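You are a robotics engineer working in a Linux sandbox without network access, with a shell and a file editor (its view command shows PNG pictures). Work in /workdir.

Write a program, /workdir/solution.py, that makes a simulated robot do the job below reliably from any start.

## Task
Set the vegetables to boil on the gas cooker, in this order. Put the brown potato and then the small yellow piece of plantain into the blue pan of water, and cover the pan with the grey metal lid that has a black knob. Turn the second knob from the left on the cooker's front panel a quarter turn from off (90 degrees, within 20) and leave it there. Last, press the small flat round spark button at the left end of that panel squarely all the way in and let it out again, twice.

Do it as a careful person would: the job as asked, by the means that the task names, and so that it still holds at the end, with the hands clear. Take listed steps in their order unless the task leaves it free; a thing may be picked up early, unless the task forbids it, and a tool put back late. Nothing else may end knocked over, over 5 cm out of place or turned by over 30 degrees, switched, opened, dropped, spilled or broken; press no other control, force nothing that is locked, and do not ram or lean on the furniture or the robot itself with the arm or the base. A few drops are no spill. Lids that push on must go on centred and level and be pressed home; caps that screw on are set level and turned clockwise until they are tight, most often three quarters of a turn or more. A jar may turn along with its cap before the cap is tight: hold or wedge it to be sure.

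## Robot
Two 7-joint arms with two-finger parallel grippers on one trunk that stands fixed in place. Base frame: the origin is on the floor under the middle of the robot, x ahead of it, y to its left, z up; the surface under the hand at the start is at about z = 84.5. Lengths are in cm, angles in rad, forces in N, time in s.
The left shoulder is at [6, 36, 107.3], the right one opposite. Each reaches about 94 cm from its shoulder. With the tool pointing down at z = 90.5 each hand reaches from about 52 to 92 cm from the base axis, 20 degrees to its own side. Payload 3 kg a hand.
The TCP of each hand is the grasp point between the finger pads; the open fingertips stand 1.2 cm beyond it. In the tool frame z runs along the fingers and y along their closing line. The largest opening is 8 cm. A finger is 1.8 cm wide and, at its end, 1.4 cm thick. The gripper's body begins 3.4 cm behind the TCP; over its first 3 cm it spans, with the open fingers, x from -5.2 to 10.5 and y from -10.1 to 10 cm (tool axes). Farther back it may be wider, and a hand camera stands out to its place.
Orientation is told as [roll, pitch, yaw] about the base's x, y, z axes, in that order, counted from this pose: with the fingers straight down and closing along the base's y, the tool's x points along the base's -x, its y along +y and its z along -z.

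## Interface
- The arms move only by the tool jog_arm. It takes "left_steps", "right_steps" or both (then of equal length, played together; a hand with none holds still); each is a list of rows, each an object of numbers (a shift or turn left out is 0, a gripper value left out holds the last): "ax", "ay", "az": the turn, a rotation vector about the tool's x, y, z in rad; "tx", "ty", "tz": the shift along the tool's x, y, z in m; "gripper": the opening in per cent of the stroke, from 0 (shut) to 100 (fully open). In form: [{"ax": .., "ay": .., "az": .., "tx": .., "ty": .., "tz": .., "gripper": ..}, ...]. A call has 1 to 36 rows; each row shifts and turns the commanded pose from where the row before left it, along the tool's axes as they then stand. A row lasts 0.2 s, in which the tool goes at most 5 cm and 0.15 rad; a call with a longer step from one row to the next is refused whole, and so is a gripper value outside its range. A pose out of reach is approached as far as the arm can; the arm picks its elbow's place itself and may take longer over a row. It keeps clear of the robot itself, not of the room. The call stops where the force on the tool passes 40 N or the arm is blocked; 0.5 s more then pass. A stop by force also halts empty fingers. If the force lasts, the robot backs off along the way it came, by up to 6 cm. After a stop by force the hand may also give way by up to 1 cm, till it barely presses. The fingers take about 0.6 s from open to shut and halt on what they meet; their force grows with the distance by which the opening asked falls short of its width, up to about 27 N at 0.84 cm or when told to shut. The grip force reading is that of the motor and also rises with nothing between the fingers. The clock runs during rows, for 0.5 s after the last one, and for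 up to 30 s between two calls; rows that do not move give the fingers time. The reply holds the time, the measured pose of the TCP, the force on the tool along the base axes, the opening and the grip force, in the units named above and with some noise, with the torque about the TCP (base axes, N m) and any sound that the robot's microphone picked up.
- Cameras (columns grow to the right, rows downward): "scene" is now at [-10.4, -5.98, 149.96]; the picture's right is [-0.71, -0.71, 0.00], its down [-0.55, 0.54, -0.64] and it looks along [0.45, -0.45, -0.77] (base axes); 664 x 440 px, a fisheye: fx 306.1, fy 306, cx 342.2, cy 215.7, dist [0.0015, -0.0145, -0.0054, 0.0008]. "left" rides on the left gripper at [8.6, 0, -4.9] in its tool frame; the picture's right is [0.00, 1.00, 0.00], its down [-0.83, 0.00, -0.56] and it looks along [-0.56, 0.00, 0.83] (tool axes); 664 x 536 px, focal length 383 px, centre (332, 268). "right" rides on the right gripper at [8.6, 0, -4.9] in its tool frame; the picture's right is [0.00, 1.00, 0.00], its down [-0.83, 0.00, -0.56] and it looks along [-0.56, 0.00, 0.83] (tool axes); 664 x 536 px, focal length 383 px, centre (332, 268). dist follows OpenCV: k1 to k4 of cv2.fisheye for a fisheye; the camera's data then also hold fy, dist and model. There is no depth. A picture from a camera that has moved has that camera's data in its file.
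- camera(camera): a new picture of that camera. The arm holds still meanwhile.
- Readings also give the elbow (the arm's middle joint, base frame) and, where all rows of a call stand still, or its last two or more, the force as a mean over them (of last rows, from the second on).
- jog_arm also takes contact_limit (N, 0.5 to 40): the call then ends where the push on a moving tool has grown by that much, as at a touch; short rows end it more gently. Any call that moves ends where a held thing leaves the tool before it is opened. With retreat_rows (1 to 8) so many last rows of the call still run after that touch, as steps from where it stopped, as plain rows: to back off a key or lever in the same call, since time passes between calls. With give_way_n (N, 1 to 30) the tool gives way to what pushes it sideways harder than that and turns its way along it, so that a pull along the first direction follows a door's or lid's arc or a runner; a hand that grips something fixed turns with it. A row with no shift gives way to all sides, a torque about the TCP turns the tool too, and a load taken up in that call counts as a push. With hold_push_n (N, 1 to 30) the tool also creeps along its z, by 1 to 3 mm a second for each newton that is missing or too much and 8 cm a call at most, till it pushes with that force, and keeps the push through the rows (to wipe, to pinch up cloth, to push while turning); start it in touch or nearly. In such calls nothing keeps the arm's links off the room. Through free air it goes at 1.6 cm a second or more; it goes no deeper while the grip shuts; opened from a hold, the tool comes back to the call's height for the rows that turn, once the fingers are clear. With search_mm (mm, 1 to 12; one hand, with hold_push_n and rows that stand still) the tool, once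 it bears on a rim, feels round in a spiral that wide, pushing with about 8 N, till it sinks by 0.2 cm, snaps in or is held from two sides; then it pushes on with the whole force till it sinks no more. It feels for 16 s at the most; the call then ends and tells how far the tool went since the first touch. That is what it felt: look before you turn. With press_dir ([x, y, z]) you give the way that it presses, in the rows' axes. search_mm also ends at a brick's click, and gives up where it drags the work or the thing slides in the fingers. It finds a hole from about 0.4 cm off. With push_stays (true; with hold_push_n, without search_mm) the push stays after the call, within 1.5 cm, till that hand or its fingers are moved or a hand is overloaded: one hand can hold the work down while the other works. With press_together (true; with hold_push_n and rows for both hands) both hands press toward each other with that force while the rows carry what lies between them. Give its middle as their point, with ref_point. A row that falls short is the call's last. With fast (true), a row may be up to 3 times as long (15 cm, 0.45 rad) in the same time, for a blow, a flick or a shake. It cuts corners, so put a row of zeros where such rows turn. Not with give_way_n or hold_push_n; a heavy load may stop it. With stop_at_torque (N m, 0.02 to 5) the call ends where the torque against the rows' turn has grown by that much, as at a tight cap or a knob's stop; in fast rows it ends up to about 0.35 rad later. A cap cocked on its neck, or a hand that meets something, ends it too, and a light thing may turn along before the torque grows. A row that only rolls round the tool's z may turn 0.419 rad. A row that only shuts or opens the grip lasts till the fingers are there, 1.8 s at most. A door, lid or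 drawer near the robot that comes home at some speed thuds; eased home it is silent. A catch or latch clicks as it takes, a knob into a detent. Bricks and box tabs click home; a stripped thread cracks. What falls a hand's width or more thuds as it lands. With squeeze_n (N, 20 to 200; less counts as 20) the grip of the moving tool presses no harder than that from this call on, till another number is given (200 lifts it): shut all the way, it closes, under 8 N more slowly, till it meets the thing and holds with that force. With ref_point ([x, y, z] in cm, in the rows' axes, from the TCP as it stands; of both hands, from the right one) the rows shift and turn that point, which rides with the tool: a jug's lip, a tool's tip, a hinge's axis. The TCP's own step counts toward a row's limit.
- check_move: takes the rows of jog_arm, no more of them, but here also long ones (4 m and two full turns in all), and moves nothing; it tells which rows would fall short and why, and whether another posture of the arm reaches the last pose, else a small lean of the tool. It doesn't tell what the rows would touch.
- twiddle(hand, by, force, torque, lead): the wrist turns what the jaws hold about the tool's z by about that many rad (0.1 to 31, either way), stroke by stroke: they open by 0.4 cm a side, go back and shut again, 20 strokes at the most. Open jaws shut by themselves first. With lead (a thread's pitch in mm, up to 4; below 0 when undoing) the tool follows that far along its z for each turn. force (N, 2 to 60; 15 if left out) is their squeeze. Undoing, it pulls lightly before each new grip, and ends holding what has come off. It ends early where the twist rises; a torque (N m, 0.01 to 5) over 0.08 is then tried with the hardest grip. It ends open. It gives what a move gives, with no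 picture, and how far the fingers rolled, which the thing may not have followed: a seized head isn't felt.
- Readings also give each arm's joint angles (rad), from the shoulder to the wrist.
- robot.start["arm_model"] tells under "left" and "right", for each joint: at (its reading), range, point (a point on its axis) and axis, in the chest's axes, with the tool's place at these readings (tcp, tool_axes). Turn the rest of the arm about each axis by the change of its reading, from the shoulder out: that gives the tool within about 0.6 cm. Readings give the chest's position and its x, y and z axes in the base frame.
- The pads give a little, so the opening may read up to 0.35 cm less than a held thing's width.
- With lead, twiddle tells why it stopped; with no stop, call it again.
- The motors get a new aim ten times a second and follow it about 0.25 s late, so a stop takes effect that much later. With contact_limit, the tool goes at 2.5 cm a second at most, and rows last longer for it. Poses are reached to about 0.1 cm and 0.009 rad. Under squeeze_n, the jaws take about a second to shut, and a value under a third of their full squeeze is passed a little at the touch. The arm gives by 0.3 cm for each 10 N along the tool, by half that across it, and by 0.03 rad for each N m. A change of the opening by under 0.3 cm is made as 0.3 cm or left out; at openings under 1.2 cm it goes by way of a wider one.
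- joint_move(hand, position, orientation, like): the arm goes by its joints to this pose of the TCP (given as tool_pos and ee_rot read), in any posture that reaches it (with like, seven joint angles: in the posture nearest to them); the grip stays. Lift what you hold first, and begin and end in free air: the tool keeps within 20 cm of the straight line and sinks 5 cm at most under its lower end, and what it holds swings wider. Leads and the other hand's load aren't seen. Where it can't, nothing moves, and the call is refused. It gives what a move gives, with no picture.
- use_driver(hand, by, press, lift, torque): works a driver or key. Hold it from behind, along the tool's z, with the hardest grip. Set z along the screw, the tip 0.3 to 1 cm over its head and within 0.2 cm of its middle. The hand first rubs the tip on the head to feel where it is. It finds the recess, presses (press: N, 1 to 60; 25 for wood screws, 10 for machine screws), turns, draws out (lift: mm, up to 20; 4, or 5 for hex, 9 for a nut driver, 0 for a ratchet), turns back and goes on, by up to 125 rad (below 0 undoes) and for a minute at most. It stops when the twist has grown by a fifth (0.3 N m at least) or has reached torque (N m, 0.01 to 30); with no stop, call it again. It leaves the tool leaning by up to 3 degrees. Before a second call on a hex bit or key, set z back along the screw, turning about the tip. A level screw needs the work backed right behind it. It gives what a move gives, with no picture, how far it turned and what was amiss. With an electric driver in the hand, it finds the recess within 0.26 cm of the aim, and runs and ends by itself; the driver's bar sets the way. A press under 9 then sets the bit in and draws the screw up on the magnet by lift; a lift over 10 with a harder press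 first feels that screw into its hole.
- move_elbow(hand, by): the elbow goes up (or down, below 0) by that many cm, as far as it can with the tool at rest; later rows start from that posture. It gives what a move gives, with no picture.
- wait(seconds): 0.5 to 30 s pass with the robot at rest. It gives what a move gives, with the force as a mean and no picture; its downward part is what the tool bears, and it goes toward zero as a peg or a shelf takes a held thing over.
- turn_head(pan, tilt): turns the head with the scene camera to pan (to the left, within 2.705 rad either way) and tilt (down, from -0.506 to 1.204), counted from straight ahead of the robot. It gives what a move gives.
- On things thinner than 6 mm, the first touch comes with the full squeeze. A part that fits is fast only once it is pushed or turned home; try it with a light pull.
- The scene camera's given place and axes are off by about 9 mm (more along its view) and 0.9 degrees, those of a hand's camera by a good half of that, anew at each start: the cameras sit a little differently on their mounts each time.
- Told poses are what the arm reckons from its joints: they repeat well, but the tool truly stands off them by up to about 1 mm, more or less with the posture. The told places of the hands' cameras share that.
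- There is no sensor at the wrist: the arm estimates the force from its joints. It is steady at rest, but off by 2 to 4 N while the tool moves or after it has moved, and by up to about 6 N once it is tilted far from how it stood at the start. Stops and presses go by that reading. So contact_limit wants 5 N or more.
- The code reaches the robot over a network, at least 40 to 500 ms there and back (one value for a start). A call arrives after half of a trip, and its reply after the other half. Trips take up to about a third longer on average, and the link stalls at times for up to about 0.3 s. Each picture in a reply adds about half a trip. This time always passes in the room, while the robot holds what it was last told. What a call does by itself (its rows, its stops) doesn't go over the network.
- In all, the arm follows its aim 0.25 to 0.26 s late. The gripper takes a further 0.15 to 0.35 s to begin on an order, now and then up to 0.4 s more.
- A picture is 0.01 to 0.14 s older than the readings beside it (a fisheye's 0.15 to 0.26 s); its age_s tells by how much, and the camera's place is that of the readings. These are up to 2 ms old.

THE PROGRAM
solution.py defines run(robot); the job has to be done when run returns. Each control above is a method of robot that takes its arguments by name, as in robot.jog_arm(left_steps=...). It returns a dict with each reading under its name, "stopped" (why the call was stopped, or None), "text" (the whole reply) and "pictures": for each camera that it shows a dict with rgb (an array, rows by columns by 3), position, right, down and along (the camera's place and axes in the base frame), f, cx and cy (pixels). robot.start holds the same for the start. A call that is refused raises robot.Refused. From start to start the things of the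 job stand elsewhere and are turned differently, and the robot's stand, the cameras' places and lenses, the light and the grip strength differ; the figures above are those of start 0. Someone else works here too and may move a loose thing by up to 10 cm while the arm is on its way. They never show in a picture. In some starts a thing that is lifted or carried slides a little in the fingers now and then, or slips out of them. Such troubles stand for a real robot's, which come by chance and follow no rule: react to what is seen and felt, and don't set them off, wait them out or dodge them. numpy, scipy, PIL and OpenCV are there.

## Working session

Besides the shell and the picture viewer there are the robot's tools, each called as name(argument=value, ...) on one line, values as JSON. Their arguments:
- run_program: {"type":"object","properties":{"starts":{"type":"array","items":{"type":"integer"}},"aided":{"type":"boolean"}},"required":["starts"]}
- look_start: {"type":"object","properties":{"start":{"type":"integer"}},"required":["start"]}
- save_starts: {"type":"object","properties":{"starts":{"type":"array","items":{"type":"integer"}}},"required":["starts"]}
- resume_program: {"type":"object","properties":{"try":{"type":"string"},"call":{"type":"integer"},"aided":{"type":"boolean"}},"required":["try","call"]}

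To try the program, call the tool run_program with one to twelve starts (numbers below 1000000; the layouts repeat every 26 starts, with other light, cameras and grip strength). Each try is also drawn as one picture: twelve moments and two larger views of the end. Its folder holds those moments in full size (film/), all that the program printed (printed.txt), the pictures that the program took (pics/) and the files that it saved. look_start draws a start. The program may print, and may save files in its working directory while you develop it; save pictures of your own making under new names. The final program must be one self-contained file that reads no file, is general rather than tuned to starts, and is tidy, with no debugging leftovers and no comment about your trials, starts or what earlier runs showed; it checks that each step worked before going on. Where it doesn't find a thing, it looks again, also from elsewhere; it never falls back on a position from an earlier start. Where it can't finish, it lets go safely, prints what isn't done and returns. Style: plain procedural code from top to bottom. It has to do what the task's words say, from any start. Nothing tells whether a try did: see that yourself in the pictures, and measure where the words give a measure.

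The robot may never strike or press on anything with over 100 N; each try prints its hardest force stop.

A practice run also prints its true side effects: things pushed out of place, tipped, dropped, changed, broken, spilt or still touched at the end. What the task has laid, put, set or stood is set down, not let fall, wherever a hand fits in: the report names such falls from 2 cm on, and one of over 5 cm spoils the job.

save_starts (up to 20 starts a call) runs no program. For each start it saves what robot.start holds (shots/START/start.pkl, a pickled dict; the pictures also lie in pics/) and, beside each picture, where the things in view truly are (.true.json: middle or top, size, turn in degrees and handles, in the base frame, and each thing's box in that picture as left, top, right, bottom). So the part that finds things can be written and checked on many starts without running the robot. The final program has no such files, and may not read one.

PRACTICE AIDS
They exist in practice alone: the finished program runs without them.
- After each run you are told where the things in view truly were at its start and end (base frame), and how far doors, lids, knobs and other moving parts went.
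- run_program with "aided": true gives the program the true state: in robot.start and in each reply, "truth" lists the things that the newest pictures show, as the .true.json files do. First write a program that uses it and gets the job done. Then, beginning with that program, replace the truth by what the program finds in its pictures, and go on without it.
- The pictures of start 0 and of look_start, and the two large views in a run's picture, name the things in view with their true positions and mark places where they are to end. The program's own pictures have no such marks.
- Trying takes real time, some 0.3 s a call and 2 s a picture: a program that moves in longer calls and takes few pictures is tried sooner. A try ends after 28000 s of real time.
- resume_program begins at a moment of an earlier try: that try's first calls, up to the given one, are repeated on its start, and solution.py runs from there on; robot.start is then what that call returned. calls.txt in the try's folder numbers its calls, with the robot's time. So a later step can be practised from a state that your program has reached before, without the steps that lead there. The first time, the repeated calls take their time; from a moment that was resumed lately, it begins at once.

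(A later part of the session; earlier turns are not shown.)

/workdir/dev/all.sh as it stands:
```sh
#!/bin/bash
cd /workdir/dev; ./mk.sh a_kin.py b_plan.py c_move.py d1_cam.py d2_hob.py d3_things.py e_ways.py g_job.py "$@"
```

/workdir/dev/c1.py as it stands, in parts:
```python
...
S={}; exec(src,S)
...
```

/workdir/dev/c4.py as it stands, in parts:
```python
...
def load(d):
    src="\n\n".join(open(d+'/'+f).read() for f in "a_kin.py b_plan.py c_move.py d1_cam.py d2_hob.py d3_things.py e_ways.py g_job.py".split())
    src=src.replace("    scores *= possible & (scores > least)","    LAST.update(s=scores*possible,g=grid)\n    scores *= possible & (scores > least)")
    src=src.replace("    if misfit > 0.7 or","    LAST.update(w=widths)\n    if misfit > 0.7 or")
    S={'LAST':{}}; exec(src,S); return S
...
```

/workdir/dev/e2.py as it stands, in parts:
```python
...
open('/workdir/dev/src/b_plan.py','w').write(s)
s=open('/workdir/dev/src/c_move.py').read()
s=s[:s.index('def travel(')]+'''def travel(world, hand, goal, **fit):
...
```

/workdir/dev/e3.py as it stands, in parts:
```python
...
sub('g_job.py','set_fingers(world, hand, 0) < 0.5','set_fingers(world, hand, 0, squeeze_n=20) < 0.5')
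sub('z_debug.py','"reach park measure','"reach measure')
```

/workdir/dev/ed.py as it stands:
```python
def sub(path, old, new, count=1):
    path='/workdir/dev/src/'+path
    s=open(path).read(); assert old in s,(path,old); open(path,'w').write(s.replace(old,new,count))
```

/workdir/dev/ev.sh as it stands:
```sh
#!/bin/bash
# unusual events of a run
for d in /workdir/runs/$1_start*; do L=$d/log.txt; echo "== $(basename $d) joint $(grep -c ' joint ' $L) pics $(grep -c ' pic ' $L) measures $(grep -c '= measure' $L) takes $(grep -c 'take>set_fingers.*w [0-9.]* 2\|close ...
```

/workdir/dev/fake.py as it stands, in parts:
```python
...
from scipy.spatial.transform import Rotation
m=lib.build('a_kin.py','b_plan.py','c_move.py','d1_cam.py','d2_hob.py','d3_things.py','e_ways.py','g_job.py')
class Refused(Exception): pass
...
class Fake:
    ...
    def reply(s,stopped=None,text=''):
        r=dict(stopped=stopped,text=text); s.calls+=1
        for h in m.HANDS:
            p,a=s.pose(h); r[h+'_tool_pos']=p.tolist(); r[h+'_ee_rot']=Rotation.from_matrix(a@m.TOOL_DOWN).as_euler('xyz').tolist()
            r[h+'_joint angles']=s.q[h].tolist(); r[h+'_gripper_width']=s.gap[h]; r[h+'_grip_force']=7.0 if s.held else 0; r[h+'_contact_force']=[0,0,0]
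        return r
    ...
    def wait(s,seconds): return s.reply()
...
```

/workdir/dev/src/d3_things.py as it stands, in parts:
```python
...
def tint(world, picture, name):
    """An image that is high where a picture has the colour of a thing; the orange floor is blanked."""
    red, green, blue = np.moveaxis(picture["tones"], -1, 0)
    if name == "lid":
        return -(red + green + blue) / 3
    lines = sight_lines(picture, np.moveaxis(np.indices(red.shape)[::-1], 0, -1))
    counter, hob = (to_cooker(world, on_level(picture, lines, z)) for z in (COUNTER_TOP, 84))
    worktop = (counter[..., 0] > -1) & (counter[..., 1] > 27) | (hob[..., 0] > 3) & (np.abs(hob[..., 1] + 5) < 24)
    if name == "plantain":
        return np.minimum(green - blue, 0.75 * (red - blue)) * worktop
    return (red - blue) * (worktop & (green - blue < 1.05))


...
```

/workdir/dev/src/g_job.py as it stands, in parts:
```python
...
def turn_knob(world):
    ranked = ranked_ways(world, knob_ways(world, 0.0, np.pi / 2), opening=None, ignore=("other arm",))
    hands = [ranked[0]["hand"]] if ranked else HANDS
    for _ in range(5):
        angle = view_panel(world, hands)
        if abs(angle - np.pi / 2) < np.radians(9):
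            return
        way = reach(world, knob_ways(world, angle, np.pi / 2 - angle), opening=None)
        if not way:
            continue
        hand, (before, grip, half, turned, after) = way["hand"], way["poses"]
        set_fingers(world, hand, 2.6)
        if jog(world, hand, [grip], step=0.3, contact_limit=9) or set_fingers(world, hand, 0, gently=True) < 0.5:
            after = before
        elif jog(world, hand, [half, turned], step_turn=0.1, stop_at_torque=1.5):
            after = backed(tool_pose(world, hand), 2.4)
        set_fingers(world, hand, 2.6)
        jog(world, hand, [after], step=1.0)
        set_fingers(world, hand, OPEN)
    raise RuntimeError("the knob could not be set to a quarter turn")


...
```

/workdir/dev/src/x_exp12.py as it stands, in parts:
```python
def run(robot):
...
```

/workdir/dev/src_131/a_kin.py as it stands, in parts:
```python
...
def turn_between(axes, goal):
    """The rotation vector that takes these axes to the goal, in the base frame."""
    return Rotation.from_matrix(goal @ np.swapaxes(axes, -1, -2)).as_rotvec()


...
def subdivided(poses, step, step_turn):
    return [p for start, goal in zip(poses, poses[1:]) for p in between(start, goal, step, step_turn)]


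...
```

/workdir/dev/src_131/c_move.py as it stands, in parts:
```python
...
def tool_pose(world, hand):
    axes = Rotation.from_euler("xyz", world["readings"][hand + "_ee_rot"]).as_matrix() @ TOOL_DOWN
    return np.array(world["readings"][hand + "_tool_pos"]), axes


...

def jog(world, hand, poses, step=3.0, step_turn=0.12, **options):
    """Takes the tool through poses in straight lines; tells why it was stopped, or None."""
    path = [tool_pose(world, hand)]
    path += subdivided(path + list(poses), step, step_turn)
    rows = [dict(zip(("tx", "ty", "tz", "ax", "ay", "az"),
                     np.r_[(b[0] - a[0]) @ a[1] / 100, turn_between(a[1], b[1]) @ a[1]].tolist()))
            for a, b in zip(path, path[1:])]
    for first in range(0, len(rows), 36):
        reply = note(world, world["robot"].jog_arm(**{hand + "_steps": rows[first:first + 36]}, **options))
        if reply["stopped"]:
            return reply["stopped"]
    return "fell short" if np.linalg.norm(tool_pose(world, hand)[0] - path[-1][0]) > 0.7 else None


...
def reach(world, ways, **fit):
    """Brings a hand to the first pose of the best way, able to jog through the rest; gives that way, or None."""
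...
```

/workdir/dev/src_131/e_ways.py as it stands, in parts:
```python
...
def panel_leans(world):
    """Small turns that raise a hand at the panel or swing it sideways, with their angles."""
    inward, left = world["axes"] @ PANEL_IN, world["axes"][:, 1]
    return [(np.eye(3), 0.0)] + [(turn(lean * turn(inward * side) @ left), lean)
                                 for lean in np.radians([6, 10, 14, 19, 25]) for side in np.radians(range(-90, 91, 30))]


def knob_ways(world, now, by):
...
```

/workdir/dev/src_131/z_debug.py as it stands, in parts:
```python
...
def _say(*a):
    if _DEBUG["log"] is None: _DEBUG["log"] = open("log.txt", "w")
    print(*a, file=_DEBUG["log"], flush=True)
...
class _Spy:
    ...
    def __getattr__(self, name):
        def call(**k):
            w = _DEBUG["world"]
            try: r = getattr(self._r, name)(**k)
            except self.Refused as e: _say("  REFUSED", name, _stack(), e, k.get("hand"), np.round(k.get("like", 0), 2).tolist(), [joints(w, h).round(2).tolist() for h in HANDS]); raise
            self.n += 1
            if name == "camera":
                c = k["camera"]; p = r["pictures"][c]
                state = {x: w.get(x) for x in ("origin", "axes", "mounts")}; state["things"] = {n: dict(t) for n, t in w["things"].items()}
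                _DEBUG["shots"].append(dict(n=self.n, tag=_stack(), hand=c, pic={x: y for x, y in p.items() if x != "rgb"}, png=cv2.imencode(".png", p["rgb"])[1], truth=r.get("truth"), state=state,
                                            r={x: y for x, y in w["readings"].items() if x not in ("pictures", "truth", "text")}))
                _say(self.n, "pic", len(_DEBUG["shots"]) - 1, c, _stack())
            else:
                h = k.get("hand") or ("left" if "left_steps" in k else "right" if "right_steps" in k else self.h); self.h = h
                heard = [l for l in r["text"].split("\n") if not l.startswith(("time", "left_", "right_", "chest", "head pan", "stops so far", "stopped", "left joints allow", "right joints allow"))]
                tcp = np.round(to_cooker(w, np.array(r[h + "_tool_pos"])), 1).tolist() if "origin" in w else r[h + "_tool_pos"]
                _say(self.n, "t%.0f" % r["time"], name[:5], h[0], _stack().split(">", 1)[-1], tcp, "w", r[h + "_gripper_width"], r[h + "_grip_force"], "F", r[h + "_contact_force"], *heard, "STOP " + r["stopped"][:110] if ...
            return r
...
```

```bash
cd /workdir/dev; python - <<'EOF'
from ed import sub
sub('e_ways.py',"np.radians([6, 10, 14, 19, 25])","np.radians([6, 11, 16, 21, 25])")
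sub('c_move.py','''def jog(world, hand, poses, step=3.0, step_turn=0.12, **options):
    """Takes the tool through poses in straight lines; tells why it was stopped, or None."""
    path = [tool_pose(world, hand)]
    path += subdivided(path + list(poses), step, step_turn)
    rows = [dict(zip(("tx", "ty", "tz", "ax", "ay", "az"),
                     np.r_[(b[0] - a[0]) @ a[1] / 100, turn_between(a[1], b[1]) @ a[1]].tolist()))
            for a, b in zip(path, path[1:])]
''','''def rows_through(world, hand, poses, step, step_turn):
    path = [tool_pose(world, hand)]
    path += subdivided(path + list(poses), step, step_turn)
    return [dict(zip(("tx", "ty", "tz", "ax", "ay", "az"),
                     np.r_[(b[0] - a[0]) @ a[1] / 100, turn_between(a[1], b[1]) @ a[1]].tolist()))
            for a, b in zip(path, path[1:])]


def jog(world, hand, poses, step=3.0, step_turn=0.12, **options):
    """Takes the tool through poses in straight lines; tells why it was stopped, or None."""
    rows = rows_through(world, hand, poses, step, step_turn)
''')
sub('c_move.py',"np.linalg.norm(tool_pose(world, hand)[0] - path[-1][0]) > 0.7","np.linalg.norm(tool_pose(world, hand)[0] - poses[-1][0]) > 0.7")
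open('src/c_move.py','a').write('''

def reach_checked(world, ways, **fit):
    """Reaches a way as above, and passes on to the next best where the robot's own check finds fault with it."""
    for _ in range(5):
        way = reach(world, ways, **fit)
        if not way:
            break
        rows = rows_through(world, way["hand"], way["poses"][1:], 3.0, 0.1)
        if "fall short" not in world["robot"].check_move(**{way["hand"] + "_steps": rows[:36]})["text"]:
            break
        ways = [other for other in ways if other["poses"] is not way["poses"]]
    return way
''')
sub('g_job.py',"way = reach(world, knob_ways(world, angle, np.pi / 2 - angle), opening=None)","way = reach_checked(world, knob_ways(world, angle, np.pi / 2 - angle), opening=None)")
sub('z_debug.py','''            self.n += 1
''','''            self.n += 1
            if name == "check_move": _say(self.n, "check", r["text"][:120].replace("\\n", "|")); return r
''')
EOF
tail -25 src/c_move.py; grep -n "check_move\|def " fake.py | head -40
```

```text
        world["parked"].discard(hand)
        if max(can_jog(world, hand, poses, **fit), can_jog(world, hand, poses[:1], **passing)) < cost + 1.0:
            arrived = not jog(world, hand, poses[:1], step=2.0 if world["held"] else 4.0)
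        else:
            arrived = travel(world, hand, q, **passing)
        if arrived and np.isfinite(can_jog(world, hand, poses, **fit)):
            return way
        if world["held"] and not holds(world):
            break
    return None




def reach_checked(world, ways, **fit):
    """Reaches a way as above, and passes on to the next best where the robot's own check finds fault with it."""
    for _ in range(5):
        way = reach(world, ways, **fit)
        if not way:
            break
        rows = rows_through(world, way["hand"], way["poses"][1:], 3.0, 0.1)
        if "fall short" not in world["robot"].check_move(**{way["hand"] + "_steps": rows[:36]})["text"]:
            break
        ways = [other for other in ways if other["poses"] is not way["poses"]]
    return way
9:    def __init__(s,n,seed=None):
26:    def pose(s,h): o,a=m.link_frames(h,s.q[h]); return o[0,7],a[0,7]
27:    def reply(s,stopped=None,text=''):
33:    def check(s,h,qs):
40:    def joint_move(s,hand,position,orientation,like):
45:    def carry(s,h):
47:    def wait(s,seconds): return s.reply()
48:    def jog_arm(s,left_steps=None,right_steps=None,**k):
70:def stub(F):
71:    def cam(h): p,a=F.pose(h); return dict(position=p+a@m.CAMERA_PLACE,axes=a@m.CAMERA_AXES,f=383,cx=332,cy=268,hand=h)
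72:    def shows(pic,x): c=m.project(pic,x); return 20<c[0]<640 and 20<c[1]<510
82:    def reach(w,ways,**fit):
88:def trial(n,seed=None):
```

```bash
cd /workdir/dev; python - <<'EOF'
s=open('src/c_move.py').read()
i=s.index('def reach_checked')
s=s[:i].rstrip('\n')+'''


def reach_checked(world, ways, **fit):
    """Reaches the best way that the robot's own check lets pass, or else the best of all."""
    untried = ways
    for _ in range(5):
        way = reach(world, untried, **fit)
        if not way:
            break
        rows = rows_through(world, way["hand"], way["poses"][1:], 3.0, 0.1)
        if "fall short" not in world["robot"].check_move(**{way["hand"] + "_steps": rows[:36]})["text"]:
            return way
        untried = [other for other in untried if other["poses"] is not way["poses"]]
    return reach(world, ways, **fit)
'''
open('src/c_move.py','w').write(s)
s=open('fake.py').read()
s=s.replace("    def wait(s,seconds): return s.reply()\n","    def wait(s,seconds): return s.reply()\n    def check_move(s,**k): return dict(text='every row is in reach')\n")
open('fake.py','w').write(s)
EOF
./all.sh z_debug.py; cat mk.sh; time python fake.py 0 1 10 19 2>&1 | cut -c1-200 | tail -12
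```

```text
#!/bin/bash
cd /workdir/dev/src
out=/workdir/solution.py
for f in "$@"; do cat $f; echo; echo; done | cat -s > /dev/null
python - "$@" <<'P'
import sys
open('/workdir/solution.py','w').write("\n\n\n".join(open(f).read().strip("\n") for f in sys.argv[1:])+"\n")
P
python -m pyflakes $out 2>/dev/null || python -m py_compile $out
0 None OK calls 135 j 47 cpu 19 taker1 lower2 taker1 lower2 taker3 presl1 [] 1.0 first 12.1 9.3 11.4 door 3.3
1 None OK calls 138 j 49 cpu 18 taker1 lower1 taker2 lower1 taker2 presr5 [] 2.4 first 16.5 16.5 20.1 door 3.3
10 None OK calls 124 j 33 cpu 17 taker1 lower1 taker2 lower2 taker3 presl1 [] -0.6 first 0.1 0.1 7.3 door 3.3
19 None OK calls 142 j 51 cpu 19 taker2 lower2 taker1 lower1 taker2 presl1 [] 1.5 first 3.0 3.0 9.8 door 3.3
real	1m14.222s
user	1m13.423s
sys	0m0.324s
```

run_program(starts=[344,364,390,365,374,357])

```text
start 344: the program ran to its end; ended at 340 s after 216 calls; force stops 0; side effects: none; picture: runs/137_start344/film.png
truly, at the start (base frame, cm): potato middle [60.1, 30.1, 91.2], turned -32.0 degrees; milk pan middle [72.0, -14.4, 91.9], turned -90.0 degrees; fried plantain piece middle [63.7, 20.8, 89.9], turned 44.0 degrees; pot lid middle [79.5, -31.0, 89.9], turned -90.0 degrees; front left ring knob middle [53.5, -13.7, 79.8], turned to 0.0 degrees (shut 0.0, open 150.0); spark button middle [54.3, 1.6, 79.6], slid to -0.0 (shut 0.0, open 0.3)
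truly, at the end (base frame, cm): milk pan middle [72.0, -14.4, 91.9], turned -90.0 degrees; pot lid middle [72.0, -7.4, 98.4], turned -90.0 degrees; front left ring knob middle [53.5, -13.7, 79.8], turned to 90.3 degrees (shut 0.0, open 150.0); spark button middle [54.3, 1.6, 79.6], slid to -0.0 (shut 0.0, open 0.3)
truly, parts that move: front left ring knob turns from 0 (shut) to 150 (open) degrees: 0 at the start, 0 to 90.3 on the way, 90.3 at the end; spark button slides from 0 (shut) to 3 (open) mm: -0 at the start, -0 to 3 on the way, -0 at the end; back left ring knob turns from 0 (shut) to 150 (open) degrees: 0 at the start, 0 to 0 on the way, 0 at the end; front right ring knob turns from 0 (shut) to 150 (open) degrees: 0 at the start, 0 to 0 on the way, 0 at the end; back right ring knob turns from 0 (shut) to 150 (open) degrees: 0 at the start, 0 to 0 on the way, 0 at the end; oven knob turns from 0 (shut) to 190 (open) degrees: 0 at the start, 0 to 0 on the way, 0 at the end; oven door turns from 0 (shut) to 88 (open) degrees: -0 at the start, -0 to -0 on the way, -0 at the end; microwave power dial turns from 0 (shut) to 140 (open) degrees: 0 at the start, 0 to 0 on the way, 0 at the end
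All steps are done.

start 364: the program ran to its end; ended at 314 s after 201 calls; force stops 0; side effects: none; picture: runs/137_start364/film.png
truly, at the start (base frame, cm): potato middle [84.1, -40.8, 91.2], turned 142.0 degrees; milk pan middle [44.3, -57.6, 91.9], turned -135.0 degrees; fried plantain piece middle [63.0, -17.7, 89.9], turned -49.0 degrees; pot lid middle [37.8, -74.6, 89.9], turned -135.0 degrees; front left ring knob middle [31.7, -44.0, 79.8], turned to 0.0 degrees (shut 0.0, open 150.0); spark button middle [43.1, -33.7, 79.6], slid to -0.0 (shut 0.0, open 0.3); back left ring knob middle [37.3, -38.3, 79.8], turned to 0.0 degrees (shut 0.0, open 150.0); pan support middle [57.4, -60.7, 86.1], turned -135.0 degrees; burner cap middle [32.5, -69.3, 86.3], turned -135.0 degrees
truly, at the end (base frame, cm): milk pan middle [44.3, -57.6, 91.9], turned -135.0 degrees; pot lid middle [49.4, -52.6, 98.4], turned -134.0 degrees; front left ring knob middle [31.7, -44.0, 79.8], turned to 87.6 degrees (shut 0.0, open 150.0); spark button middle [43.1, -33.7, 79.6], slid to -0.0 (shut 0.0, open 0.3); oven knob middle [14.3, -61.3, 79.8], turned to 0.0 degrees (shut 0.0, open 190.0); back right ring knob middle [20.4, -55.3, 79.8], turned to 0.0 degrees (shut 0.0, open 150.0); burner cap middle [32.5, -69.3, 86.3], turned -135.0 degrees; front right ring knob middle [26.0, -49.6, 79.8], turned to 0.0 degrees (shut 0.0, open 150.0)
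truly, parts that move: front left ring knob turns from 0 (shut) to 150 (open) degrees: 0 at the start, 0 to 87.6 on the way, 87.6 at the end; spark button slides from 0 (shut) to 3 (open) mm: -0 at the start, -0 to 3 on the way, -0 at the end; back left ring knob turns from 0 (shut) to 150 (open) degrees: 0 at the start, 0 to 0 on the way, 0 at the end; corner cupboard left door turns from 0 (shut) to 146 (open) degrees: 143 at the start, 143 to 143 on the way, 143 at the end; front right ring knob turns from 0 (shut) to 150 (open) degrees: 0 at the start, 0 to 0 on the way, 0 at the end; back right ring knob turns from 0 (shut) to 150 (open) degrees: 0 at the start, 0 to 0 on the way, 0 at the end; hot tap turns from 0 (shut) to 120 (open) degrees: 0 at the start, 0 to 0 on the way, 0 at the end; oven door turns from 0 (shut) to 88 (open) degrees: -0 at the start, -0 to -0 on the way, -0 at the end
All steps are done.

start 390: the program ran to its end; ended at 294 s after 167 calls; force stops 0; side effects: none; picture: runs/137_start390/film.png
truly, at the start (base frame, cm): potato middle [84.1, -40.8, 91.2], turned 142.0 degrees; milk pan middle [44.3, -57.6, 91.9], turned -135.0 degrees; fried plantain piece middle [63.0, -17.7, 89.9], turned -49.0 degrees; pot lid middle [37.8, -74.6, 89.9], turned -135.0 degrees; front left ring knob middle [31.7, -44.0, 79.8], turned to 0.0 degrees (shut 0.0, open 150.0); spark button middle [43.1, -33.7, 79.6], slid to -0.0 (shut 0.0, open 0.3); back left ring knob middle [37.3, -38.3, 79.8], turned to 0.0 degrees (shut 0.0, open 150.0)
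truly, at the end (base frame, cm): milk pan middle [44.3, -57.6, 91.9], turned -135.0 degrees; front left ring knob middle [31.7, -44.0, 79.8], turned to 88.4 degrees (shut 0.0, open 150.0); spark button middle [43.1, -33.7, 79.6], slid to -0.0 (shut 0.0, open 0.3); oven knob middle [14.3, -61.3, 79.8], turned to 0.0 degrees (shut 0.0, open 190.0); back right ring knob middle [20.3, -55.3, 79.8], turned to 0.0 degrees (shut 0.0, open 150.0); burner cap middle [32.5, -69.3, 86.3], turned -135.0 degrees; front right ring knob middle [26.0, -49.6, 79.8], turned to 0.0 degrees (shut 0.0, open 150.0)
truly, parts that move: front left ring knob turns from 0 (shut) to 150 (open) degrees: 0 at the start, 0 to 88.4 on the way, 88.4 at the end; spark button slides from 0 (shut) to 3 (open) mm: -0 at the start, -0 to 3 on the way, -0 at the end; back left ring knob turns from 0 (shut) to 150 (open) degrees: 0 at the start, 0 to 0 on the way, 0 at the end; front right ring knob turns from 0 (shut) to 150 (open) degrees: 0 at the start, 0 to 0 on the way, 0 at the end; back right ring knob turns from 0 (shut) to 150 (open) degrees: 0 at the start, 0 to 0 on the way, 0 at the end; oven knob turns from 0 (shut) to 190 (open) degrees: 0 at the start, 0 to 0 on the way, 0 at the end; hot tap turns from 0 (shut) to 120 (open) degrees: 0 at the start, 0 to 0 on the way, 0 at the end; oven door turns from 0 (shut) to 88 (open) degrees: -0 at the start, -0 to -0 on the way, -0 at the end
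All steps are done.

start 365: the program ran to its end; ended at 290 s after 178 calls; force stops 0; side effects: none; picture: runs/137_start365/film.png
truly, at the start (base frame, cm): potato middle [75.8, -67.0, 91.2], turned 143.0 degrees; milk pan middle [40.7, -82.3, 91.9], turned -135.0 degrees; fried plantain piece middle [69.7, -61.5, 89.9], turned 71.0 degrees; pot lid middle [34.3, -99.3, 89.9], turned -135.0 degrees; front left ring knob middle [28.1, -68.7, 79.8], turned to 0.0 degrees (shut 0.0, open 150.0); spark button middle [39.6, -58.5, 79.6], slid to -0.0 (shut 0.0, open 0.3); burner cap middle [29.0, -94.0, 86.3], turned -135.0 degrees; front right ring knob middle [22.5, -74.4, 79.8], turned to 0.0 degrees (shut 0.0, open 150.0); back right ring knob middle [16.8, -80.0, 79.8], turned to 0.0 degrees (shut 0.0, open 150.0)
truly, at the end (base frame, cm): milk pan middle [40.8, -82.3, 91.9], turned -135.0 degrees; pot lid middle [45.9, -77.3, 98.4], turned -135.0 degrees
truly, parts that move: front left ring knob turns from 0 (shut) to 150 (open) degrees: 0 at the start, 0 to 89.8 on the way, 89.7 at the end; spark button slides from 0 (shut) to 3 (open) mm: -0 at the start, -0 to 3 on the way, -0 at the end; front right ring knob turns from 0 (shut) to 150 (open) degrees: 0 at the start, 0 to 0 on the way, 0 at the end; back right ring knob turns from 0 (shut) to 150 (open) degrees: 0 at the start, 0 to 0 on the way, 0 at the end; oven knob turns from 0 (shut) to 190 (open) degrees: 0 at the start, 0 to 0 on the way, 0 at the end; back left ring knob turns from 0 (shut) to 150 (open) degrees: 0 at the start, 0 to 0 on the way, 0 at the end; oven door turns from 0 (shut) to 88 (open) degrees: -0 at the start, -0 to -0 on the way, -0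 at the end; sink cupboard right door turns from 0 (shut) to 105 (open) degrees: 0 at the start, 0 to 0 on the way, 0 at the end
All steps are done.

start 374: the program ran to its end; ended at 302 s after 177 calls; force stops 0; side effects: none; picture: runs/137_start374/film.png
truly, at the start (base frame, cm): potato middle [61.5, -20.1, 91.2], turned 50.0 degrees; milk pan middle [47.8, -54.0, 91.9], turned -135.0 degrees; fried plantain piece middle [82.7, -40.0, 89.9], turned -54.0 degrees; pot lid middle [41.4, -71.1, 89.9], turned -135.0 degrees; front left ring knob middle [35.2, -40.4, 79.8], turned to 0.0 degrees (shut 0.0, open 150.0); spark button middle [46.6, -30.2, 79.6], slid to -0.0 (shut 0.0, open 0.3); corner cupboard left door middle [49.9, -50.0, 169.7], turned to 143.0 degrees (shut 0.0, open 146.0)
truly, at the end (base frame, cm): milk pan middle [48.0, -53.9, 91.9], turned -135.0 degrees; pot lid middle [53.0, -49.1, 98.4], turned -135.0 degrees; front left ring knob middle [35.2, -40.4, 79.8], turned to 90.3 degrees (shut 0.0, open 150.0); spark button middle [46.6, -30.2, 79.6], slid to -0.0 (shut 0.0, open 0.3); oven knob middle [17.9, -57.7, 79.8], turned to 0.0 degrees (shut 0.0, open 190.0); back right ring knob middle [23.9, -51.7, 79.8], turned to 0.0 degrees (shut 0.0, open 150.0); burner cap middle [36.1, -65.8, 86.3], turned -135.0 degrees; front right ring knob middle [29.5, -46.1, 79.8], turned to 0.0 degrees (shut 0.0, open 150.0); pan support middle [44.2, -73.9, 86.1], turned -135.0 degrees
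truly, parts that move: front left ring knob turns from 0 (shut) to 150 (open) degrees: 0 at the start, 0 to 90.3 on the way, 90.3 at the end; spark button slides from 0 (shut) to 3 (open) mm: -0 at the start, -0 to 3 on the way, -0 at the end; corner cupboard left door turns from 0 (shut) to 146 (open) degrees: 143 at the start, 143 to 143 on the way, 143 at the end; front right ring knob turns from 0 (shut) to 150 (open) degrees: 0 at the start, 0 to 0 on the way, 0 at the end; back left ring knob turns from 0 (shut) to 150 (open) degrees: 0 at the start, 0 to 0 on the way, 0 at the end; back right ring knob turns from 0 (shut) to 150 (open) degrees: 0 at the start, 0 to 0 on the way, 0 at the end; oven door turns from 0 (shut) to 88 (open) degrees: -0 at the start, -0 to -0 on the way, -0 at the end; oven knob turns from 0 (shut) to 190 (open) degrees: 0 at the start, 0 to 0 on the way, 0 at the end
All steps are done.

start 357: the program ran to its end; ended at 269 s after 180 calls; force stops 1, the hardest at 40 N; side effects: none; picture: runs/137_start357/film.png
truly, at the start (base frame, cm): potato middle [90.8, -42.2, 91.2], turned -41.0 degrees; milk pan middle [47.8, -61.1, 91.9], turned -135.0 degrees; fried plantain piece middle [67.5, -38.5, 89.9], turned 79.0 degrees; pot lid middle [41.4, -78.1, 89.9], turned -135.0 degrees; front left ring knob middle [35.2, -47.5, 79.8], turned to 0.0 degrees (shut 0.0, open 150.0); spark button middle [46.6, -37.3, 79.6], slid to -0.0 (shut 0.0, open 0.3); burner cap middle [36.1, -72.8, 86.3], turned -135.0 degrees; pan support middle [60.9, -64.3, 86.1], turned -135.0 degrees; back left ring knob middle [40.9, -41.8, 79.8], turned to 0.0 degrees (shut 0.0, open 150.0)
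truly, at the end (base frame, cm): milk pan middle [47.8, -61.1, 91.9], turned -135.0 degrees; front left ring knob middle [35.2, -47.5, 79.8], turned to 90.1 degrees (shut 0.0, open 150.0); spark button middle [46.6, -37.3, 79.6], slid to -0.0 (shut 0.0, open 0.3); oven knob middle [17.9, -64.8, 79.8], turned to 0.0 degrees (shut 0.0, open 190.0)
truly, parts that move: front left ring knob turns from 0 (shut) to 150 (open) degrees: 0 at the start, 0 to 90.1 on the way, 90.1 at the end; spark button slides from 0 (shut) to 3 (open) mm: -0 at the start, -0 to 3 on the way, -0 at the end; back left ring knob turns from 0 (shut) to 150 (open) degrees: 0 at the start, 0 to 0 on the way, 0 at the end; front right ring knob turns from 0 (shut) to 150 (open) degrees: 0 at the start, 0 to 0 on the way, 0 at the end; back right ring knob turns from 0 (shut) to 150 (open) degrees: 0 at the start, 0 to 0 on the way, 0 at the end; oven knob turns from 0 (shut) to 190 (open) degrees: 0 at the start, 0 to 0 on the way, 0 at the end; oven door turns from 0 (shut) to 88 (open) degrees: -0 at the start, -0 to -0 on the way, -0 at the end
All steps are done.
```

```bash
cd /workdir/dev; ./ev.sh 137 230 6 | grep -v "search>\|= sight"; grep -H " check \|read_panel" /workdir/runs/137_start{364,390}/log.txt | cut -c15-170; grep -B4 -A8 "passed its limit" /workdir/runs/137_start357/log.txt | cut -c1-260
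```

```text
== 137_start344 joint 83 pics 39 measures 6 takes 1 All steps are done.
   = still_there left potato -> False cpu 0.8
   = still_there left plantain -> False cpu 0.1
== 137_start357 joint 56 pics 33 measures 4 takes 1 All steps are done.
162 t240 jog_a l press_once [-0.4, 15.3, 79.9] w 0.35 3.6 F [-1.6, 2.9, 2.7] heard: click STOP row 4 (left hand): the force on the tool passed its limit at 40 N (the readings are from after the 
== 137_start364 joint 63 pics 36 measures 4 takes 3 All steps are done.
== 137_start365 joint 43 pics 36 measures 5 takes 1 All steps are done.
   = still_there right plantain -> False cpu 0.2
== 137_start374 joint 43 pics 36 measures 4 takes 3 All steps are done.
== 137_start390 joint 44 pics 33 measures 4 takes 1 All steps are done.
137_start364/log.txt:   = read_panel -> -0.01 cpu 0.0
137_start364/log.txt:141 check left hand would fall short: row 7, 8, 9, 10, 11, 12, 13, 14, 15, 16, 17, 18, 19 (row 7: the arm would meet the robot's b
137_start364/log.txt:143 check every row is in reach
137_start364/log.txt:   = read_panel -> 0.47 cpu 0.0
137_start364/log.txt:161 check every row is in reach
137_start364/log.txt:   = read_panel -> 1.55 cpu 0.0
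137_start390/log.txt:   = read_panel -> -0.0 cpu 0.0
137_start390/log.txt:126 check left hand would fall short: row 7, 8, 9, 10, 11, 12, 13, 14, 15, 16, 17, 18, 19 (row 7: the arm would meet the robot's b
137_start390/log.txt:128 check every row is in reach
137_start390/log.txt:   = read_panel -> 1.55 cpu 0.0
158 t234 jog_a l press_once [-1.1, 15.3, 80.0] w 0.0 31.9 F [-0.3, 0.7, 4.2] 
159 t236 jog_a l press_once [-0.9, 15.3, 80.0] w 0.0 32.5 F [-1.2, 1.0, 2.9] 
160 t237 jog_a l press_once [-0.7, 15.3, 79.9] w 0.0 32.6 F [-1.1, 0.6, 2.7] 
161 t238 jog_a l press_once [-0.6, 15.3, 79.9] w 0.0 32.6 F [-2.2, 1.3, 2.3] 
162 t240 jog_a l press_once [-0.4, 15.3, 79.9] w 0.35 3.6 F [-1.6, 2.9, 2.7] heard: click STOP stopped in row 4 (left hand): the force on the tool passed its limit at 40 N (the readings are from after the 
163 t242 jog_a l press_once [-0.3, 15.3, 79.9] w 0.02 0.5 F [-9.3, 13.6, 7.7] 
164 t244 jog_a l press_once>jog [-1.8, 15.3, 80.2] w 0.0 0.1 F [-0.3, 1.0, 2.3] 
165 t244 jog_a l press_once>jog [-1.4, 15.4, 80.1] w 0.0 0.1 F [-0.4, 0.1, 2.3] 
166 t246 jog_a l press_once [-1.2, 15.3, 80.0] w 0.0 0.1 F [0.6, 1.1, 2.7] 
167 t247 jog_a l press_once [-1.0, 15.4, 80.0] w 0.0 0.1 F [0.0, 1.0, 3.7] 
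168 t248 jog_a l press_once [-0.9, 15.3, 79.9] w 0.0 0.0 F [-1.1, 0.8, 3.8] 
169 t250 jog_a l press_once [-0.7, 15.3, 79.9] w 0.0 0.4 F [-1.5, 0.1, 3.4] 
170 t251 jog_a l press_once [-0.5, 15.3, 79.9] w 0.0 0.3 F [-1.8, 1.5, 3.9] heard: click 
```

```bash
cd /workdir/dev; sed -n '/^141 /,/^175 /p' /workdir/runs/137_start364/log.txt | grep -v " joint " | cut -c1-230 | head -24; echo; for d in /workdir/runs/1[23]*_start*; do [ -f $d/log.txt ] && grep -H "press_once.*STOP" $d/log.txt | cut -c15-150; done; echo; grep "still_there\|= measure\|= sight" /workdir/runs/137_start344/log.txt | head -24 | cut -c1-110
```

```text
141 check left hand would fall short: row 7, 8, 9, 10, 11, 12, 13, 14, 15, 16, 17, 18, 19 (row 7: the arm would meet the robot's b
   = reach -> {'hand': 'left', 'cost': 4.82, 'total': 9.5} cpu 0.9
143 check every row is in reach
144 t225 jog_a l set_fingers [-2.3, 0.4, 84.7] w 2.56 0.0 F [-0.8, 1.6, 0.4] 
145 t229 jog_a l jog [-2.1, 0.0, 80.3] w 2.56 0.2 F [0.1, 1.0, 3.6] 
146 t230 jog_a l set_fingers [-2.1, 0.2, 80.3] w 1.05 18.0 F [1.6, 1.0, 3.3] 
147 t232 jog_a l jog [-2.0, 0.3, 80.3] w 1.14 19.8 F [3.2, 8.8, 3.1] left hand out of reach, approached as far as the arm can: row 6 (row 6: the arm would meet the robot's body; short by 0.0 cm and 0.087 rad) 
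148 t233 jog_a l set_fingers [-2.0, 0.3, 80.3] w 2.62 0.1 F [-1.4, 0.4, 2.1] 
149 t236 jog_a l jog [-3.8, 2.2, 81.3] w 2.62 0.2 F [-1.4, -1.3, 2.1] 
150 t237 jog_a l set_fingers [-3.8, 2.2, 81.3] w 8.0 0.0 F [-2.0, -0.6, 1.6] 
   = reach -> {'hand': 'left', 'cost': 1.83, 'total': 2.41} cpu 0.1
156 pic 34 left turn_knob>view_panel>snap
   = read_panel -> 0.47 cpu 0.0
   = reach -> {'hand': 'left', 'cost': 6.5, 'total': 11.3} cpu 1.2
161 check every row is in reach
162 t252 jog_a l set_fingers [-3.0, -0.8, 83.8] w 2.56 0.0 F [0.5, 0.4, 0.4] 
163 t255 jog_a l jog [-2.3, 0.1, 80.3] w 2.56 0.0 F [-1.1, 0.1, 3.7] 
164 t256 jog_a l set_fingers [-2.2, 0.3, 80.4] w 1.15 19.4 F [3.9, 5.2, 5.3] 
165 t260 jog_a l jog [-2.2, 0.4, 80.6] w 1.14 18.9 F [6.6, 15.5, 11.9] 
166 t261 jog_a l set_fingers [-2.2, 0.4, 80.6] w 2.62 0.0 F [0.3, 0.1, 1.2] 
167 t263 jog_a l jog [-3.8, 2.3, 81.0] w 2.62 0.0 F [-0.5, -1.0, -0.3] 
168 t264 jog_a l set_fingers [-3.8, 2.3, 80.9] w 7.96 0.1 F [-0.6, -0.8, 0.5] 
   = reach -> {'hand': 'left', 'cost': 1.83, 'total': 2.43} cpu 0.2
173 pic 35 left turn_knob>view_panel>snap

124_start222/log.txt:181 t268 jog_a l press_once [-0.9, 15.3, 80.0] w 0.0 0.0 F [-4.0, 2.4, 1.7] STOP stopped in row 3 (left hand): the 
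126_start234/log.txt:165 t282 jog_a l press_once [-0.6, 15.3, 79.9] w 0.93 1.7 F [-1.9, 2.9, 1.1] STOP stopped in row 2 (left hand): the
126_start237/log.txt:207 t401 jog_a l press_once [-0.5, 15.4, 79.9] w 0.57 3.3 F [-2.6, 3.6, -2.6] STOP stopped in row 2 (left hand): th
126_start243/log.txt:181 t302 jog_a l press_once [-0.7, 15.4, 80.0] w 0.0 30.7 F [-0.9, 0.4, 0.9] STOP stopped in row 2 (left hand): the
137_start357/log.txt:162 t240 jog_a l press_once [-0.4, 15.3, 79.9] w 0.35 3.6 F [-1.6, 2.9, 2.7] heard: click STOP stopped in row 4 (le

   = sight potato -> {'place': [7.43, 44.03, 91.2]} cpu 0.1
   = sight potato -> {'place': [7.81, 44.01, 91.2]} cpu 0.1
   = sight potato -> {'place': [7.75, 43.69, 91.2]} cpu 0.1
   = measure potato -> {'place': [7.69, 43.85, 91.2], 'closing': 4.28} cpu 0.0
33 pic 6 left put_in_pan>take>still_there>snap
   = sight potato -> None cpu 0.0
   = still_there left potato -> False cpu 0.8
   = sight potato -> {'place': [7.85, 43.79, 91.2]} cpu 0.1
   = sight potato -> {'place': [7.85, 44.0, 91.2]} cpu 0.1
   = sight potato -> {'place': [7.84, 43.75, 91.2]} cpu 0.1
   = measure potato -> {'place': [7.84, 43.84, 91.78], 'closing': 1.13} cpu 0.0
42 pic 10 left put_in_pan>take>still_there>snap
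   = sight potato -> {'place': [6.58, 44.4, 91.78]} cpu 0.1
   = still_there left potato -> True cpu 0.1
45 pic 11 left put_in_pan>take>still_there>snap
   = sight potato -> {'place': [6.4, 44.55, 91.78]} cpu 0.1
   = still_there left potato -> True cpu 0.1
   = sight plantain -> {'place': [10.96, 34.59, 89.9]} cpu 0.1
   = sight plantain -> {'place': [10.91, 34.78, 89.9]} cpu 0.1
   = sight plantain -> {'place': [11.0, 34.84, 89.9]} cpu 0.1
   = measure plantain -> {'place': [10.97, 34.74, 90.0], 'closing': None} cpu 0.0
96 pic 19 left put_in_pan>take>still_there>snap
   = sight plantain -> {'place': [18.35, 37.25, 90.0]} cpu 0.1
   = still_there left plantain -> False cpu 0.1
```

```bash
cd /workdir/dev; cat > c6.py <<'EOF'
import sys,pickle,numpy as np,cv2,shots
from c4 import B as S
sh=shots.run(sys.argv[1])['shots']; a=[];b=[]
for j in map(int,sys.argv[2].split(',')):
    t=sh[j]; h=t['hand']
    p=S['develop'](shots.pic(t),np.median(t['state']['mounts'][h],axis=0),t['r'][h+'_gripper_width'])
    T=np.nan_to_num(S['tint'](t['state'],p,'potato'))
    a.append(cv2.resize(p['rgb'],(332,268))); b.append(cv2.resize(np.repeat(np.clip(T*100,0,255).astype(np.uint8)[...,None],3,2),(332,268)))
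cv2.imwrite('/workdir/view/a.png',np.vstack([np.hstack(a),np.hstack(b)])[...,::-1])
EOF
python c6.py 137_start344 5,6,10,11
```

```text
(no output)
```

View /workdir/view/a.png

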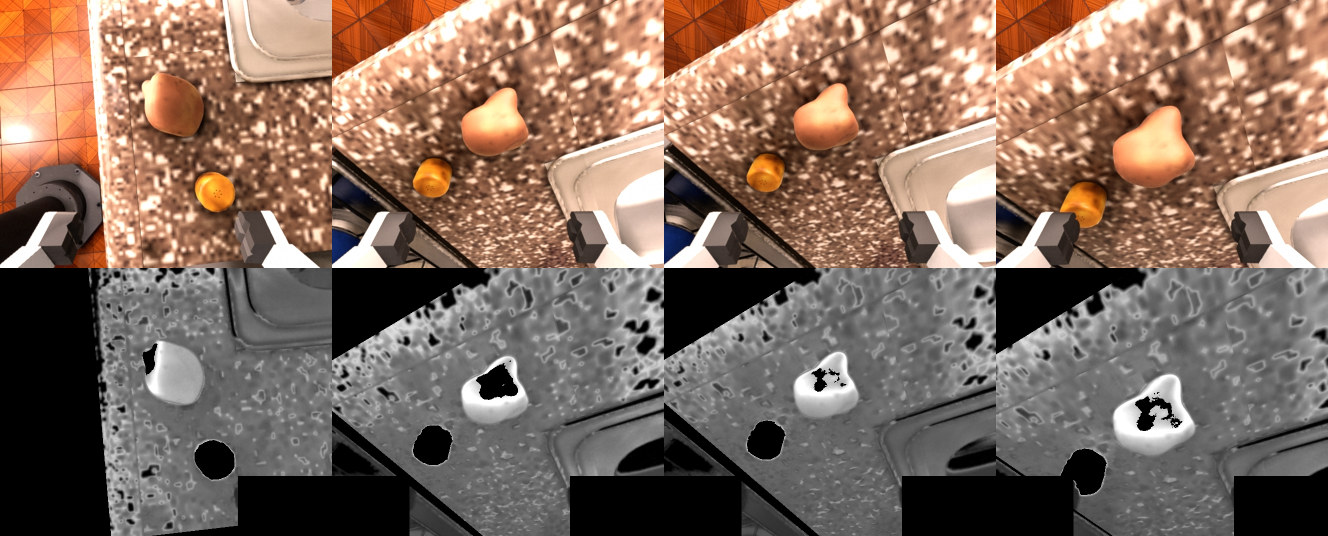

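```bash
cd /workdir/dev; cat > c7.py <<'EOF'
import sys, glob, os, pickle, numpy as np, shots, cv2
from multiprocessing import Pool
from c1 import S
def one(d):
    name=os.path.basename(d)
    try: D=shots.run(name)
    except Exception: return []
    if not isinstance(D,dict) or 'shots' not in D or name=='134_start344' or name.startswith('133'): return []
    out=[]; sh=D['shots']; L=open(d+'/log.txt').read() if os.path.exists(d+'/log.txt') else ''
    moved='still_there left plantain -> False' in L or 'still_there right plantain -> False' in L or 'potato -> False' in L and '344' not in name
    for i,s in enumerate(sh):
        if s['tag'].endswith('put_in_pan>take>still_there>snap') and i>3 and 'inspect' in sh[i-1]['tag'] and 'mounts' in s['state']:
            th=s['state']['things']
            for n in ('potato','plantain'):
                if 'closing' not in th.get(n,{}): continue
                for j in (i-3,i-2,i-1)+(() if moved and (n=='plantain' or '344' not in name) else (i,i+1)):
                    t=sh[j]; h=t['hand']
                    if j>i and 'still_there' not in t['tag']: continue
                    p=S['develop'](shots.pic(t),np.median(t['state']['mounts'][h],axis=0),t['r'][h+'_gripper_width'])
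                    g=S['level_grid'](0,1.2 if n=='plantain' else 2.0,0.1).reshape(-1,3); g=g[np.linalg.norm(g,axis=1)<=g.max()]
                    line=S['unit'](th[n]['place']-p['position']); a=S['unit'](np.cross(p['axes'][:,1],line))
                    v=S['values_at'](p['tones'],S['project'](p,th[n]['place']+g[None,:,:2]@np.array([a,np.cross(line,a)]))).reshape(-1,3); v=v[np.isfinite(v).all(1)]
                    if len(v)>200: out.append(dict(run=name,j=j,name=n,v=v[::len(v)//200]))
    return out
if __name__=='__main__':
    if len(sys.argv)>1:
        with Pool(2) as P: R=sum(P.map(one,[os.path.dirname(x) for x in sorted(glob.glob('/workdir/runs/*/data.pkl'))]),[])
        pickle.dump(R,open('c7.pkl','wb'))
    R=pickle.load(open('c7.pkl','rb')); print(len(R)); res=[]
    for k in np.arange(0,0.6,0.1):
        for m in np.arange(0,0.35,0.05):
            f=lambda v:v[:,1]-v[:,2]-k*(v[:,0]-v[:,2])-m*v[:,2]
            a=np.array([np.percentile(f(r['v']),97) for r in R if r['name']=='potato']); b=np.array([np.percentile(f(r['v']),20) for r in R if r['name']=='plantain'])
            res.append(((b.min()-a.max())/(np.median(b)-np.median(a)),k,m,np.median(a),a.max(),b.min(),np.median(b)))
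    for r in sorted(res)[::-1][:8]+res[:1]: print(np.round(r,2))
EOF
python c7.py 1
```

```text
1022
[-0.35  0.    0.15  0.96  1.36  1.04  1.86]
[-0.41  0.1   0.15  0.83  1.18  0.86  1.62]
[-0.42  0.    0.2   1.06  1.45  1.07  1.97]
[-0.43  0.    0.1   0.87  1.39  1.01  1.75]
[-0.49  0.2   0.15  0.69  1.02  0.68  1.38]
[-0.5   0.1   0.1   0.74  1.22  0.83  1.51]
[-0.51  0.1   0.2   0.92  1.29  0.89  1.73]
[-0.52  0.    0.05  0.79  1.42  0.97  1.64]
[-0.67  0.    0.    0.71  1.45  0.9   1.53]
```

```bash
cd /workdir/dev; cat > c8.py <<'EOF'
import pickle,numpy as np
np.set_printoptions(precision=2,suppress=True,linewidth=200)
R=pickle.load(open('c7.pkl','rb'))
def raw(v): e=np.exp(v); return (280*e-6)/(1+e)
F={'g-b>1.05':lambda v:v[:,1]-v[:,2]>1.05,'g-b>1.2':lambda v:v[:,1]-v[:,2]>1.2,'gx>.25':lambda v:v[:,1]-(v[:,0]+v[:,2])/2>0.25}
for m,t in ((0.1,1.15),(0.15,1.25),(0.2,1.35),(0.25,1.45),(0.15,1.35),(0.2,1.45)): F[f'g-{1+m}b>{t}']=lambda v,m=m,t=t:v[:,1]-(1+m)*v[:,2]>t
for t in (1.0,1.1): F[f'g-b>{t}&b<0']=lambda v,t=t:(v[:,1]-v[:,2]>t)&(v[:,2]<-0.3)
for t in (1.0,1.1): F[f'g-b-.3*max(b+.8,0)>{t}']=lambda v,t=t:(v[:,1]-v[:,2]-0.5*np.maximum(v[:,2]+0.8,0)>t)
for k,f in F.items():
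    a=[(f(r['v']).mean(),r['run'][4:],r['j']) for r in R if r['name']=='potato']; b=[(f(r['v']).mean(),r['run'][4:],r['j']) for r in R if r['name']=='plantain']
    print(k,'potato masked',[(round(float(x),2),n[5:],j) for x,n,j in sorted(a)[::-1][:4]],'plantain masked',[(round(float(x),2),n[5:],j) for x,n,j in sorted(b)[:4]],np.percentile([x[0] for x in b],[2,10]))
EOF
python c8.py
```

```text
g-b>1.05 potato masked [(0.35, '344', 6), (0.14, '344', 11), (0.07, '344', 10), (0.03, '344', 3)] plantain masked [(0.66, '0', 15), (0.71, '260', 17), (0.72, '234', 15), (0.74, '234', 16)] [0.93 0.99]
g-b>1.2 potato masked [(0.21, '344', 6), (0.02, '344', 11), (0.0, '344', 10), (0.0, '9', 14)] plantain masked [(0.41, '0', 15), (0.48, '260', 17), (0.49, '0', 15), (0.62, '234', 15)] [0.83 0.96]
gx>.25 potato masked [(0.24, '344', 6), (0.0, '344', 11), (0.0, '344', 10), (0.0, '9', 14)] plantain masked [(0.01, '344', 20), (0.01, '344', 16), (0.01, '344', 18), (0.02, '344', 21)] [0.32 0.78]
g-1.1b>1.15 potato masked [(0.22, '344', 6), (0.1, '289', 3), (0.03, '342', 9), (0.02, '344', 11)] plantain masked [(0.69, '0', 15), (0.73, '234', 15), (0.73, '260', 17), (0.74, '234', 16)] [0.92 0.99]
g-1.15b>1.25 potato masked [(0.2, '289', 3), (0.09, '344', 6), (0.07, '300', 4), (0.06, '289', 4)] plantain masked [(0.62, '0', 15), (0.7, '234', 15), (0.71, '260', 17), (0.71, '234', 16)] [0.91 0.99]
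g-1.2b>1.35 potato masked [(0.36, '289', 3), (0.18, '300', 4), (0.17, '289', 4), (0.1, '305', 4)] plantain masked [(0.58, '0', 15), (0.66, '0', 15), (0.66, '260', 17), (0.66, '234', 15)] [0.88 0.99]
g-1.25b>1.45 potato masked [(0.51, '289', 3), (0.3, '289', 4), (0.29, '300', 4), (0.15, '3', 3)] plantain masked [(0.5, '0', 15), (0.6, '0', 15), (0.63, '260', 17), (0.63, '234', 15)] [0.86 0.98]
g-1.15b>1.35 potato masked [(0.03, '344', 6), (0.01, '342', 9), (0.0, '341', 3), (0.0, '334', 13)] plantain masked [(0.48, '0', 15), (0.56, '0', 15), (0.57, '260', 17), (0.62, '234', 15)] [0.86 0.98]
g-1.2b>1.45 potato masked [(0.03, '342', 9), (0.03, '289', 3), (0.02, '269', 9), (0.01, '334', 13)] plantain masked [(0.46, '0', 15), (0.51, '0', 15), (0.54, '260', 17), (0.59, '234', 15)] [0.84 0.97]
g-b>1.0&b<0 potato masked [(0.0, '235', 11), (0.0, '9', 14), (0.0, '9', 13), (0.0, '9', 12)] plantain masked [(0.74, '0', 15), (0.75, '260', 17), (0.76, '234', 15), (0.78, '234', 16)] [0.93 0.98]
g-b>1.1&b<0 potato masked [(0.0, '9', 14), (0.0, '9', 13), (0.0, '9', 12), (0.0, '9', 11)] plantain masked [(0.57, '0', 15), (0.62, '260', 17), (0.68, '234', 15), (0.69, '0', 15)] [0.9  0.97]
g-b-.3*max(b+.8,0)>1.0 potato masked [(0.0, '235', 11), (0.0, '9', 14), (0.0, '9', 13), (0.0, '9', 12)] plantain masked [(0.73, '234', 15), (0.74, '0', 15), (0.75, '260', 17), (0.76, '234', 16)] [0.93 0.99]
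g-b-.3*max(b+.8,0)>1.1 potato masked [(0.0, '9', 14), (0.0, '9', 13), (0.0, '9', 12), (0.0, '9', 11)] plantain masked [(0.57, '0', 15), (0.62, '260', 17), (0.68, '234', 15), (0.69, '0', 15)] [0.88 0.98]
```

```bash
cd /workdir/dev; python - <<'EOF'
from ed import sub
sub('d3_things.py',"return (red - blue) * (worktop & (green - blue < 1.05))","yellow = (green - blue > 1.0) & (blue < -0.3)\n    return (red - blue) * (worktop & ~yellow)")
EOF
python w12.py 137 134 2>&1 | tail -4 | cut -c1-300; python c4.py 2>&1 | cut -c1-260 | grep -v "^\[("; python - <<'EOF'
import pickle,numpy as np
for r in pickle.load(open('/workdir/dev/c4.pkl','rb')):
    if r['name']=='potato' and r['old'] and r['new'] and np.linalg.norm(r['old']['place']-r['new']['place'])>0.1 or '344' in r['run']: print(r['run'],r['name'],r.get('old') and r['old']['place'].round(2),r['new'] and r['new']['place'].round(2))
EOF
```

```text
0 54 potato [-0.01  0.    0.02  0.05  0.05] 0.0 plantain [0.01 0.01 0.02 0.03 0.03] 0.0
1 51 potato [0.62 0.77 1.04 1.15 1.21] 1.0 plantain [0.02 0.06 0.14 0.29 0.33] 0.0
2 55 potato [0.65 0.8  1.   1.14 1.19] 1.0 plantain [0.6  0.76 1.07 1.34 1.41] 1.0
[]
old at [0.41 0.46 0.55 0.62 0.71 0.85 1.  ] else [0.02 0.03 0.05 0.13 0.35 0.79 1.61] none ['134_start344', '137_start344']
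new at [0.41 0.48 0.55 0.62 0.71 0.86 1.  ] else [0.02 0.03 0.05 0.13 0.31 0.48 0.59] none ['134_start344']
diff [0.   0.   0.   0.   0.04 0.47 0.48]
potato 105 min [0.96 1.02 1.04 1.08 1.1  1.11 1.11] mean [1.15 1.15 1.17 1.18 1.21 1.26 1.28] max [1.22 1.24 1.28 1.3  1.38 1.48 1.51]
plantain 111 min [0.81 0.94 1.   1.02 1.03 1.04 1.05] mean [0.99 1.   1.02 1.04 1.05 1.06 1.07] max [1.01 1.03 1.04 1.06 1.08 1.09 1.13]
lid 90 min [1.   1.01 1.02 1.03 1.04 1.05 1.05] mean [1.02 1.02 1.03 1.04 1.05 1.05 1.05] max [1.03 1.03 1.04 1.05 1.05 1.06 1.06]
028_start27 potato [ 75.76 -66.85  91.09] [ 75.71 -66.81  91.24]
127_start266 potato [60.32 29.89 91.19] [60.34 29.81 91.66]
130_start287 potato [ 75.62 -66.82  91.31] [ 75.54 -66.76  91.6 ]
134_start339 potato [ 75.63 -67.    90.98] [ 75.42 -66.83  91.37]
134_start344 potato None None
137_start344 potato None [60.04 30.12 91.14]
137_start344 potato [60.36 30.02 91.64] [60.15 30.18 91.29]
137_start344 plantain None [63.62 20.93 90.01]
137_start344 plantain None [71.07 23.36 90.04]
137_start344 lid None [ 79.5  -31.12  91.66]
```

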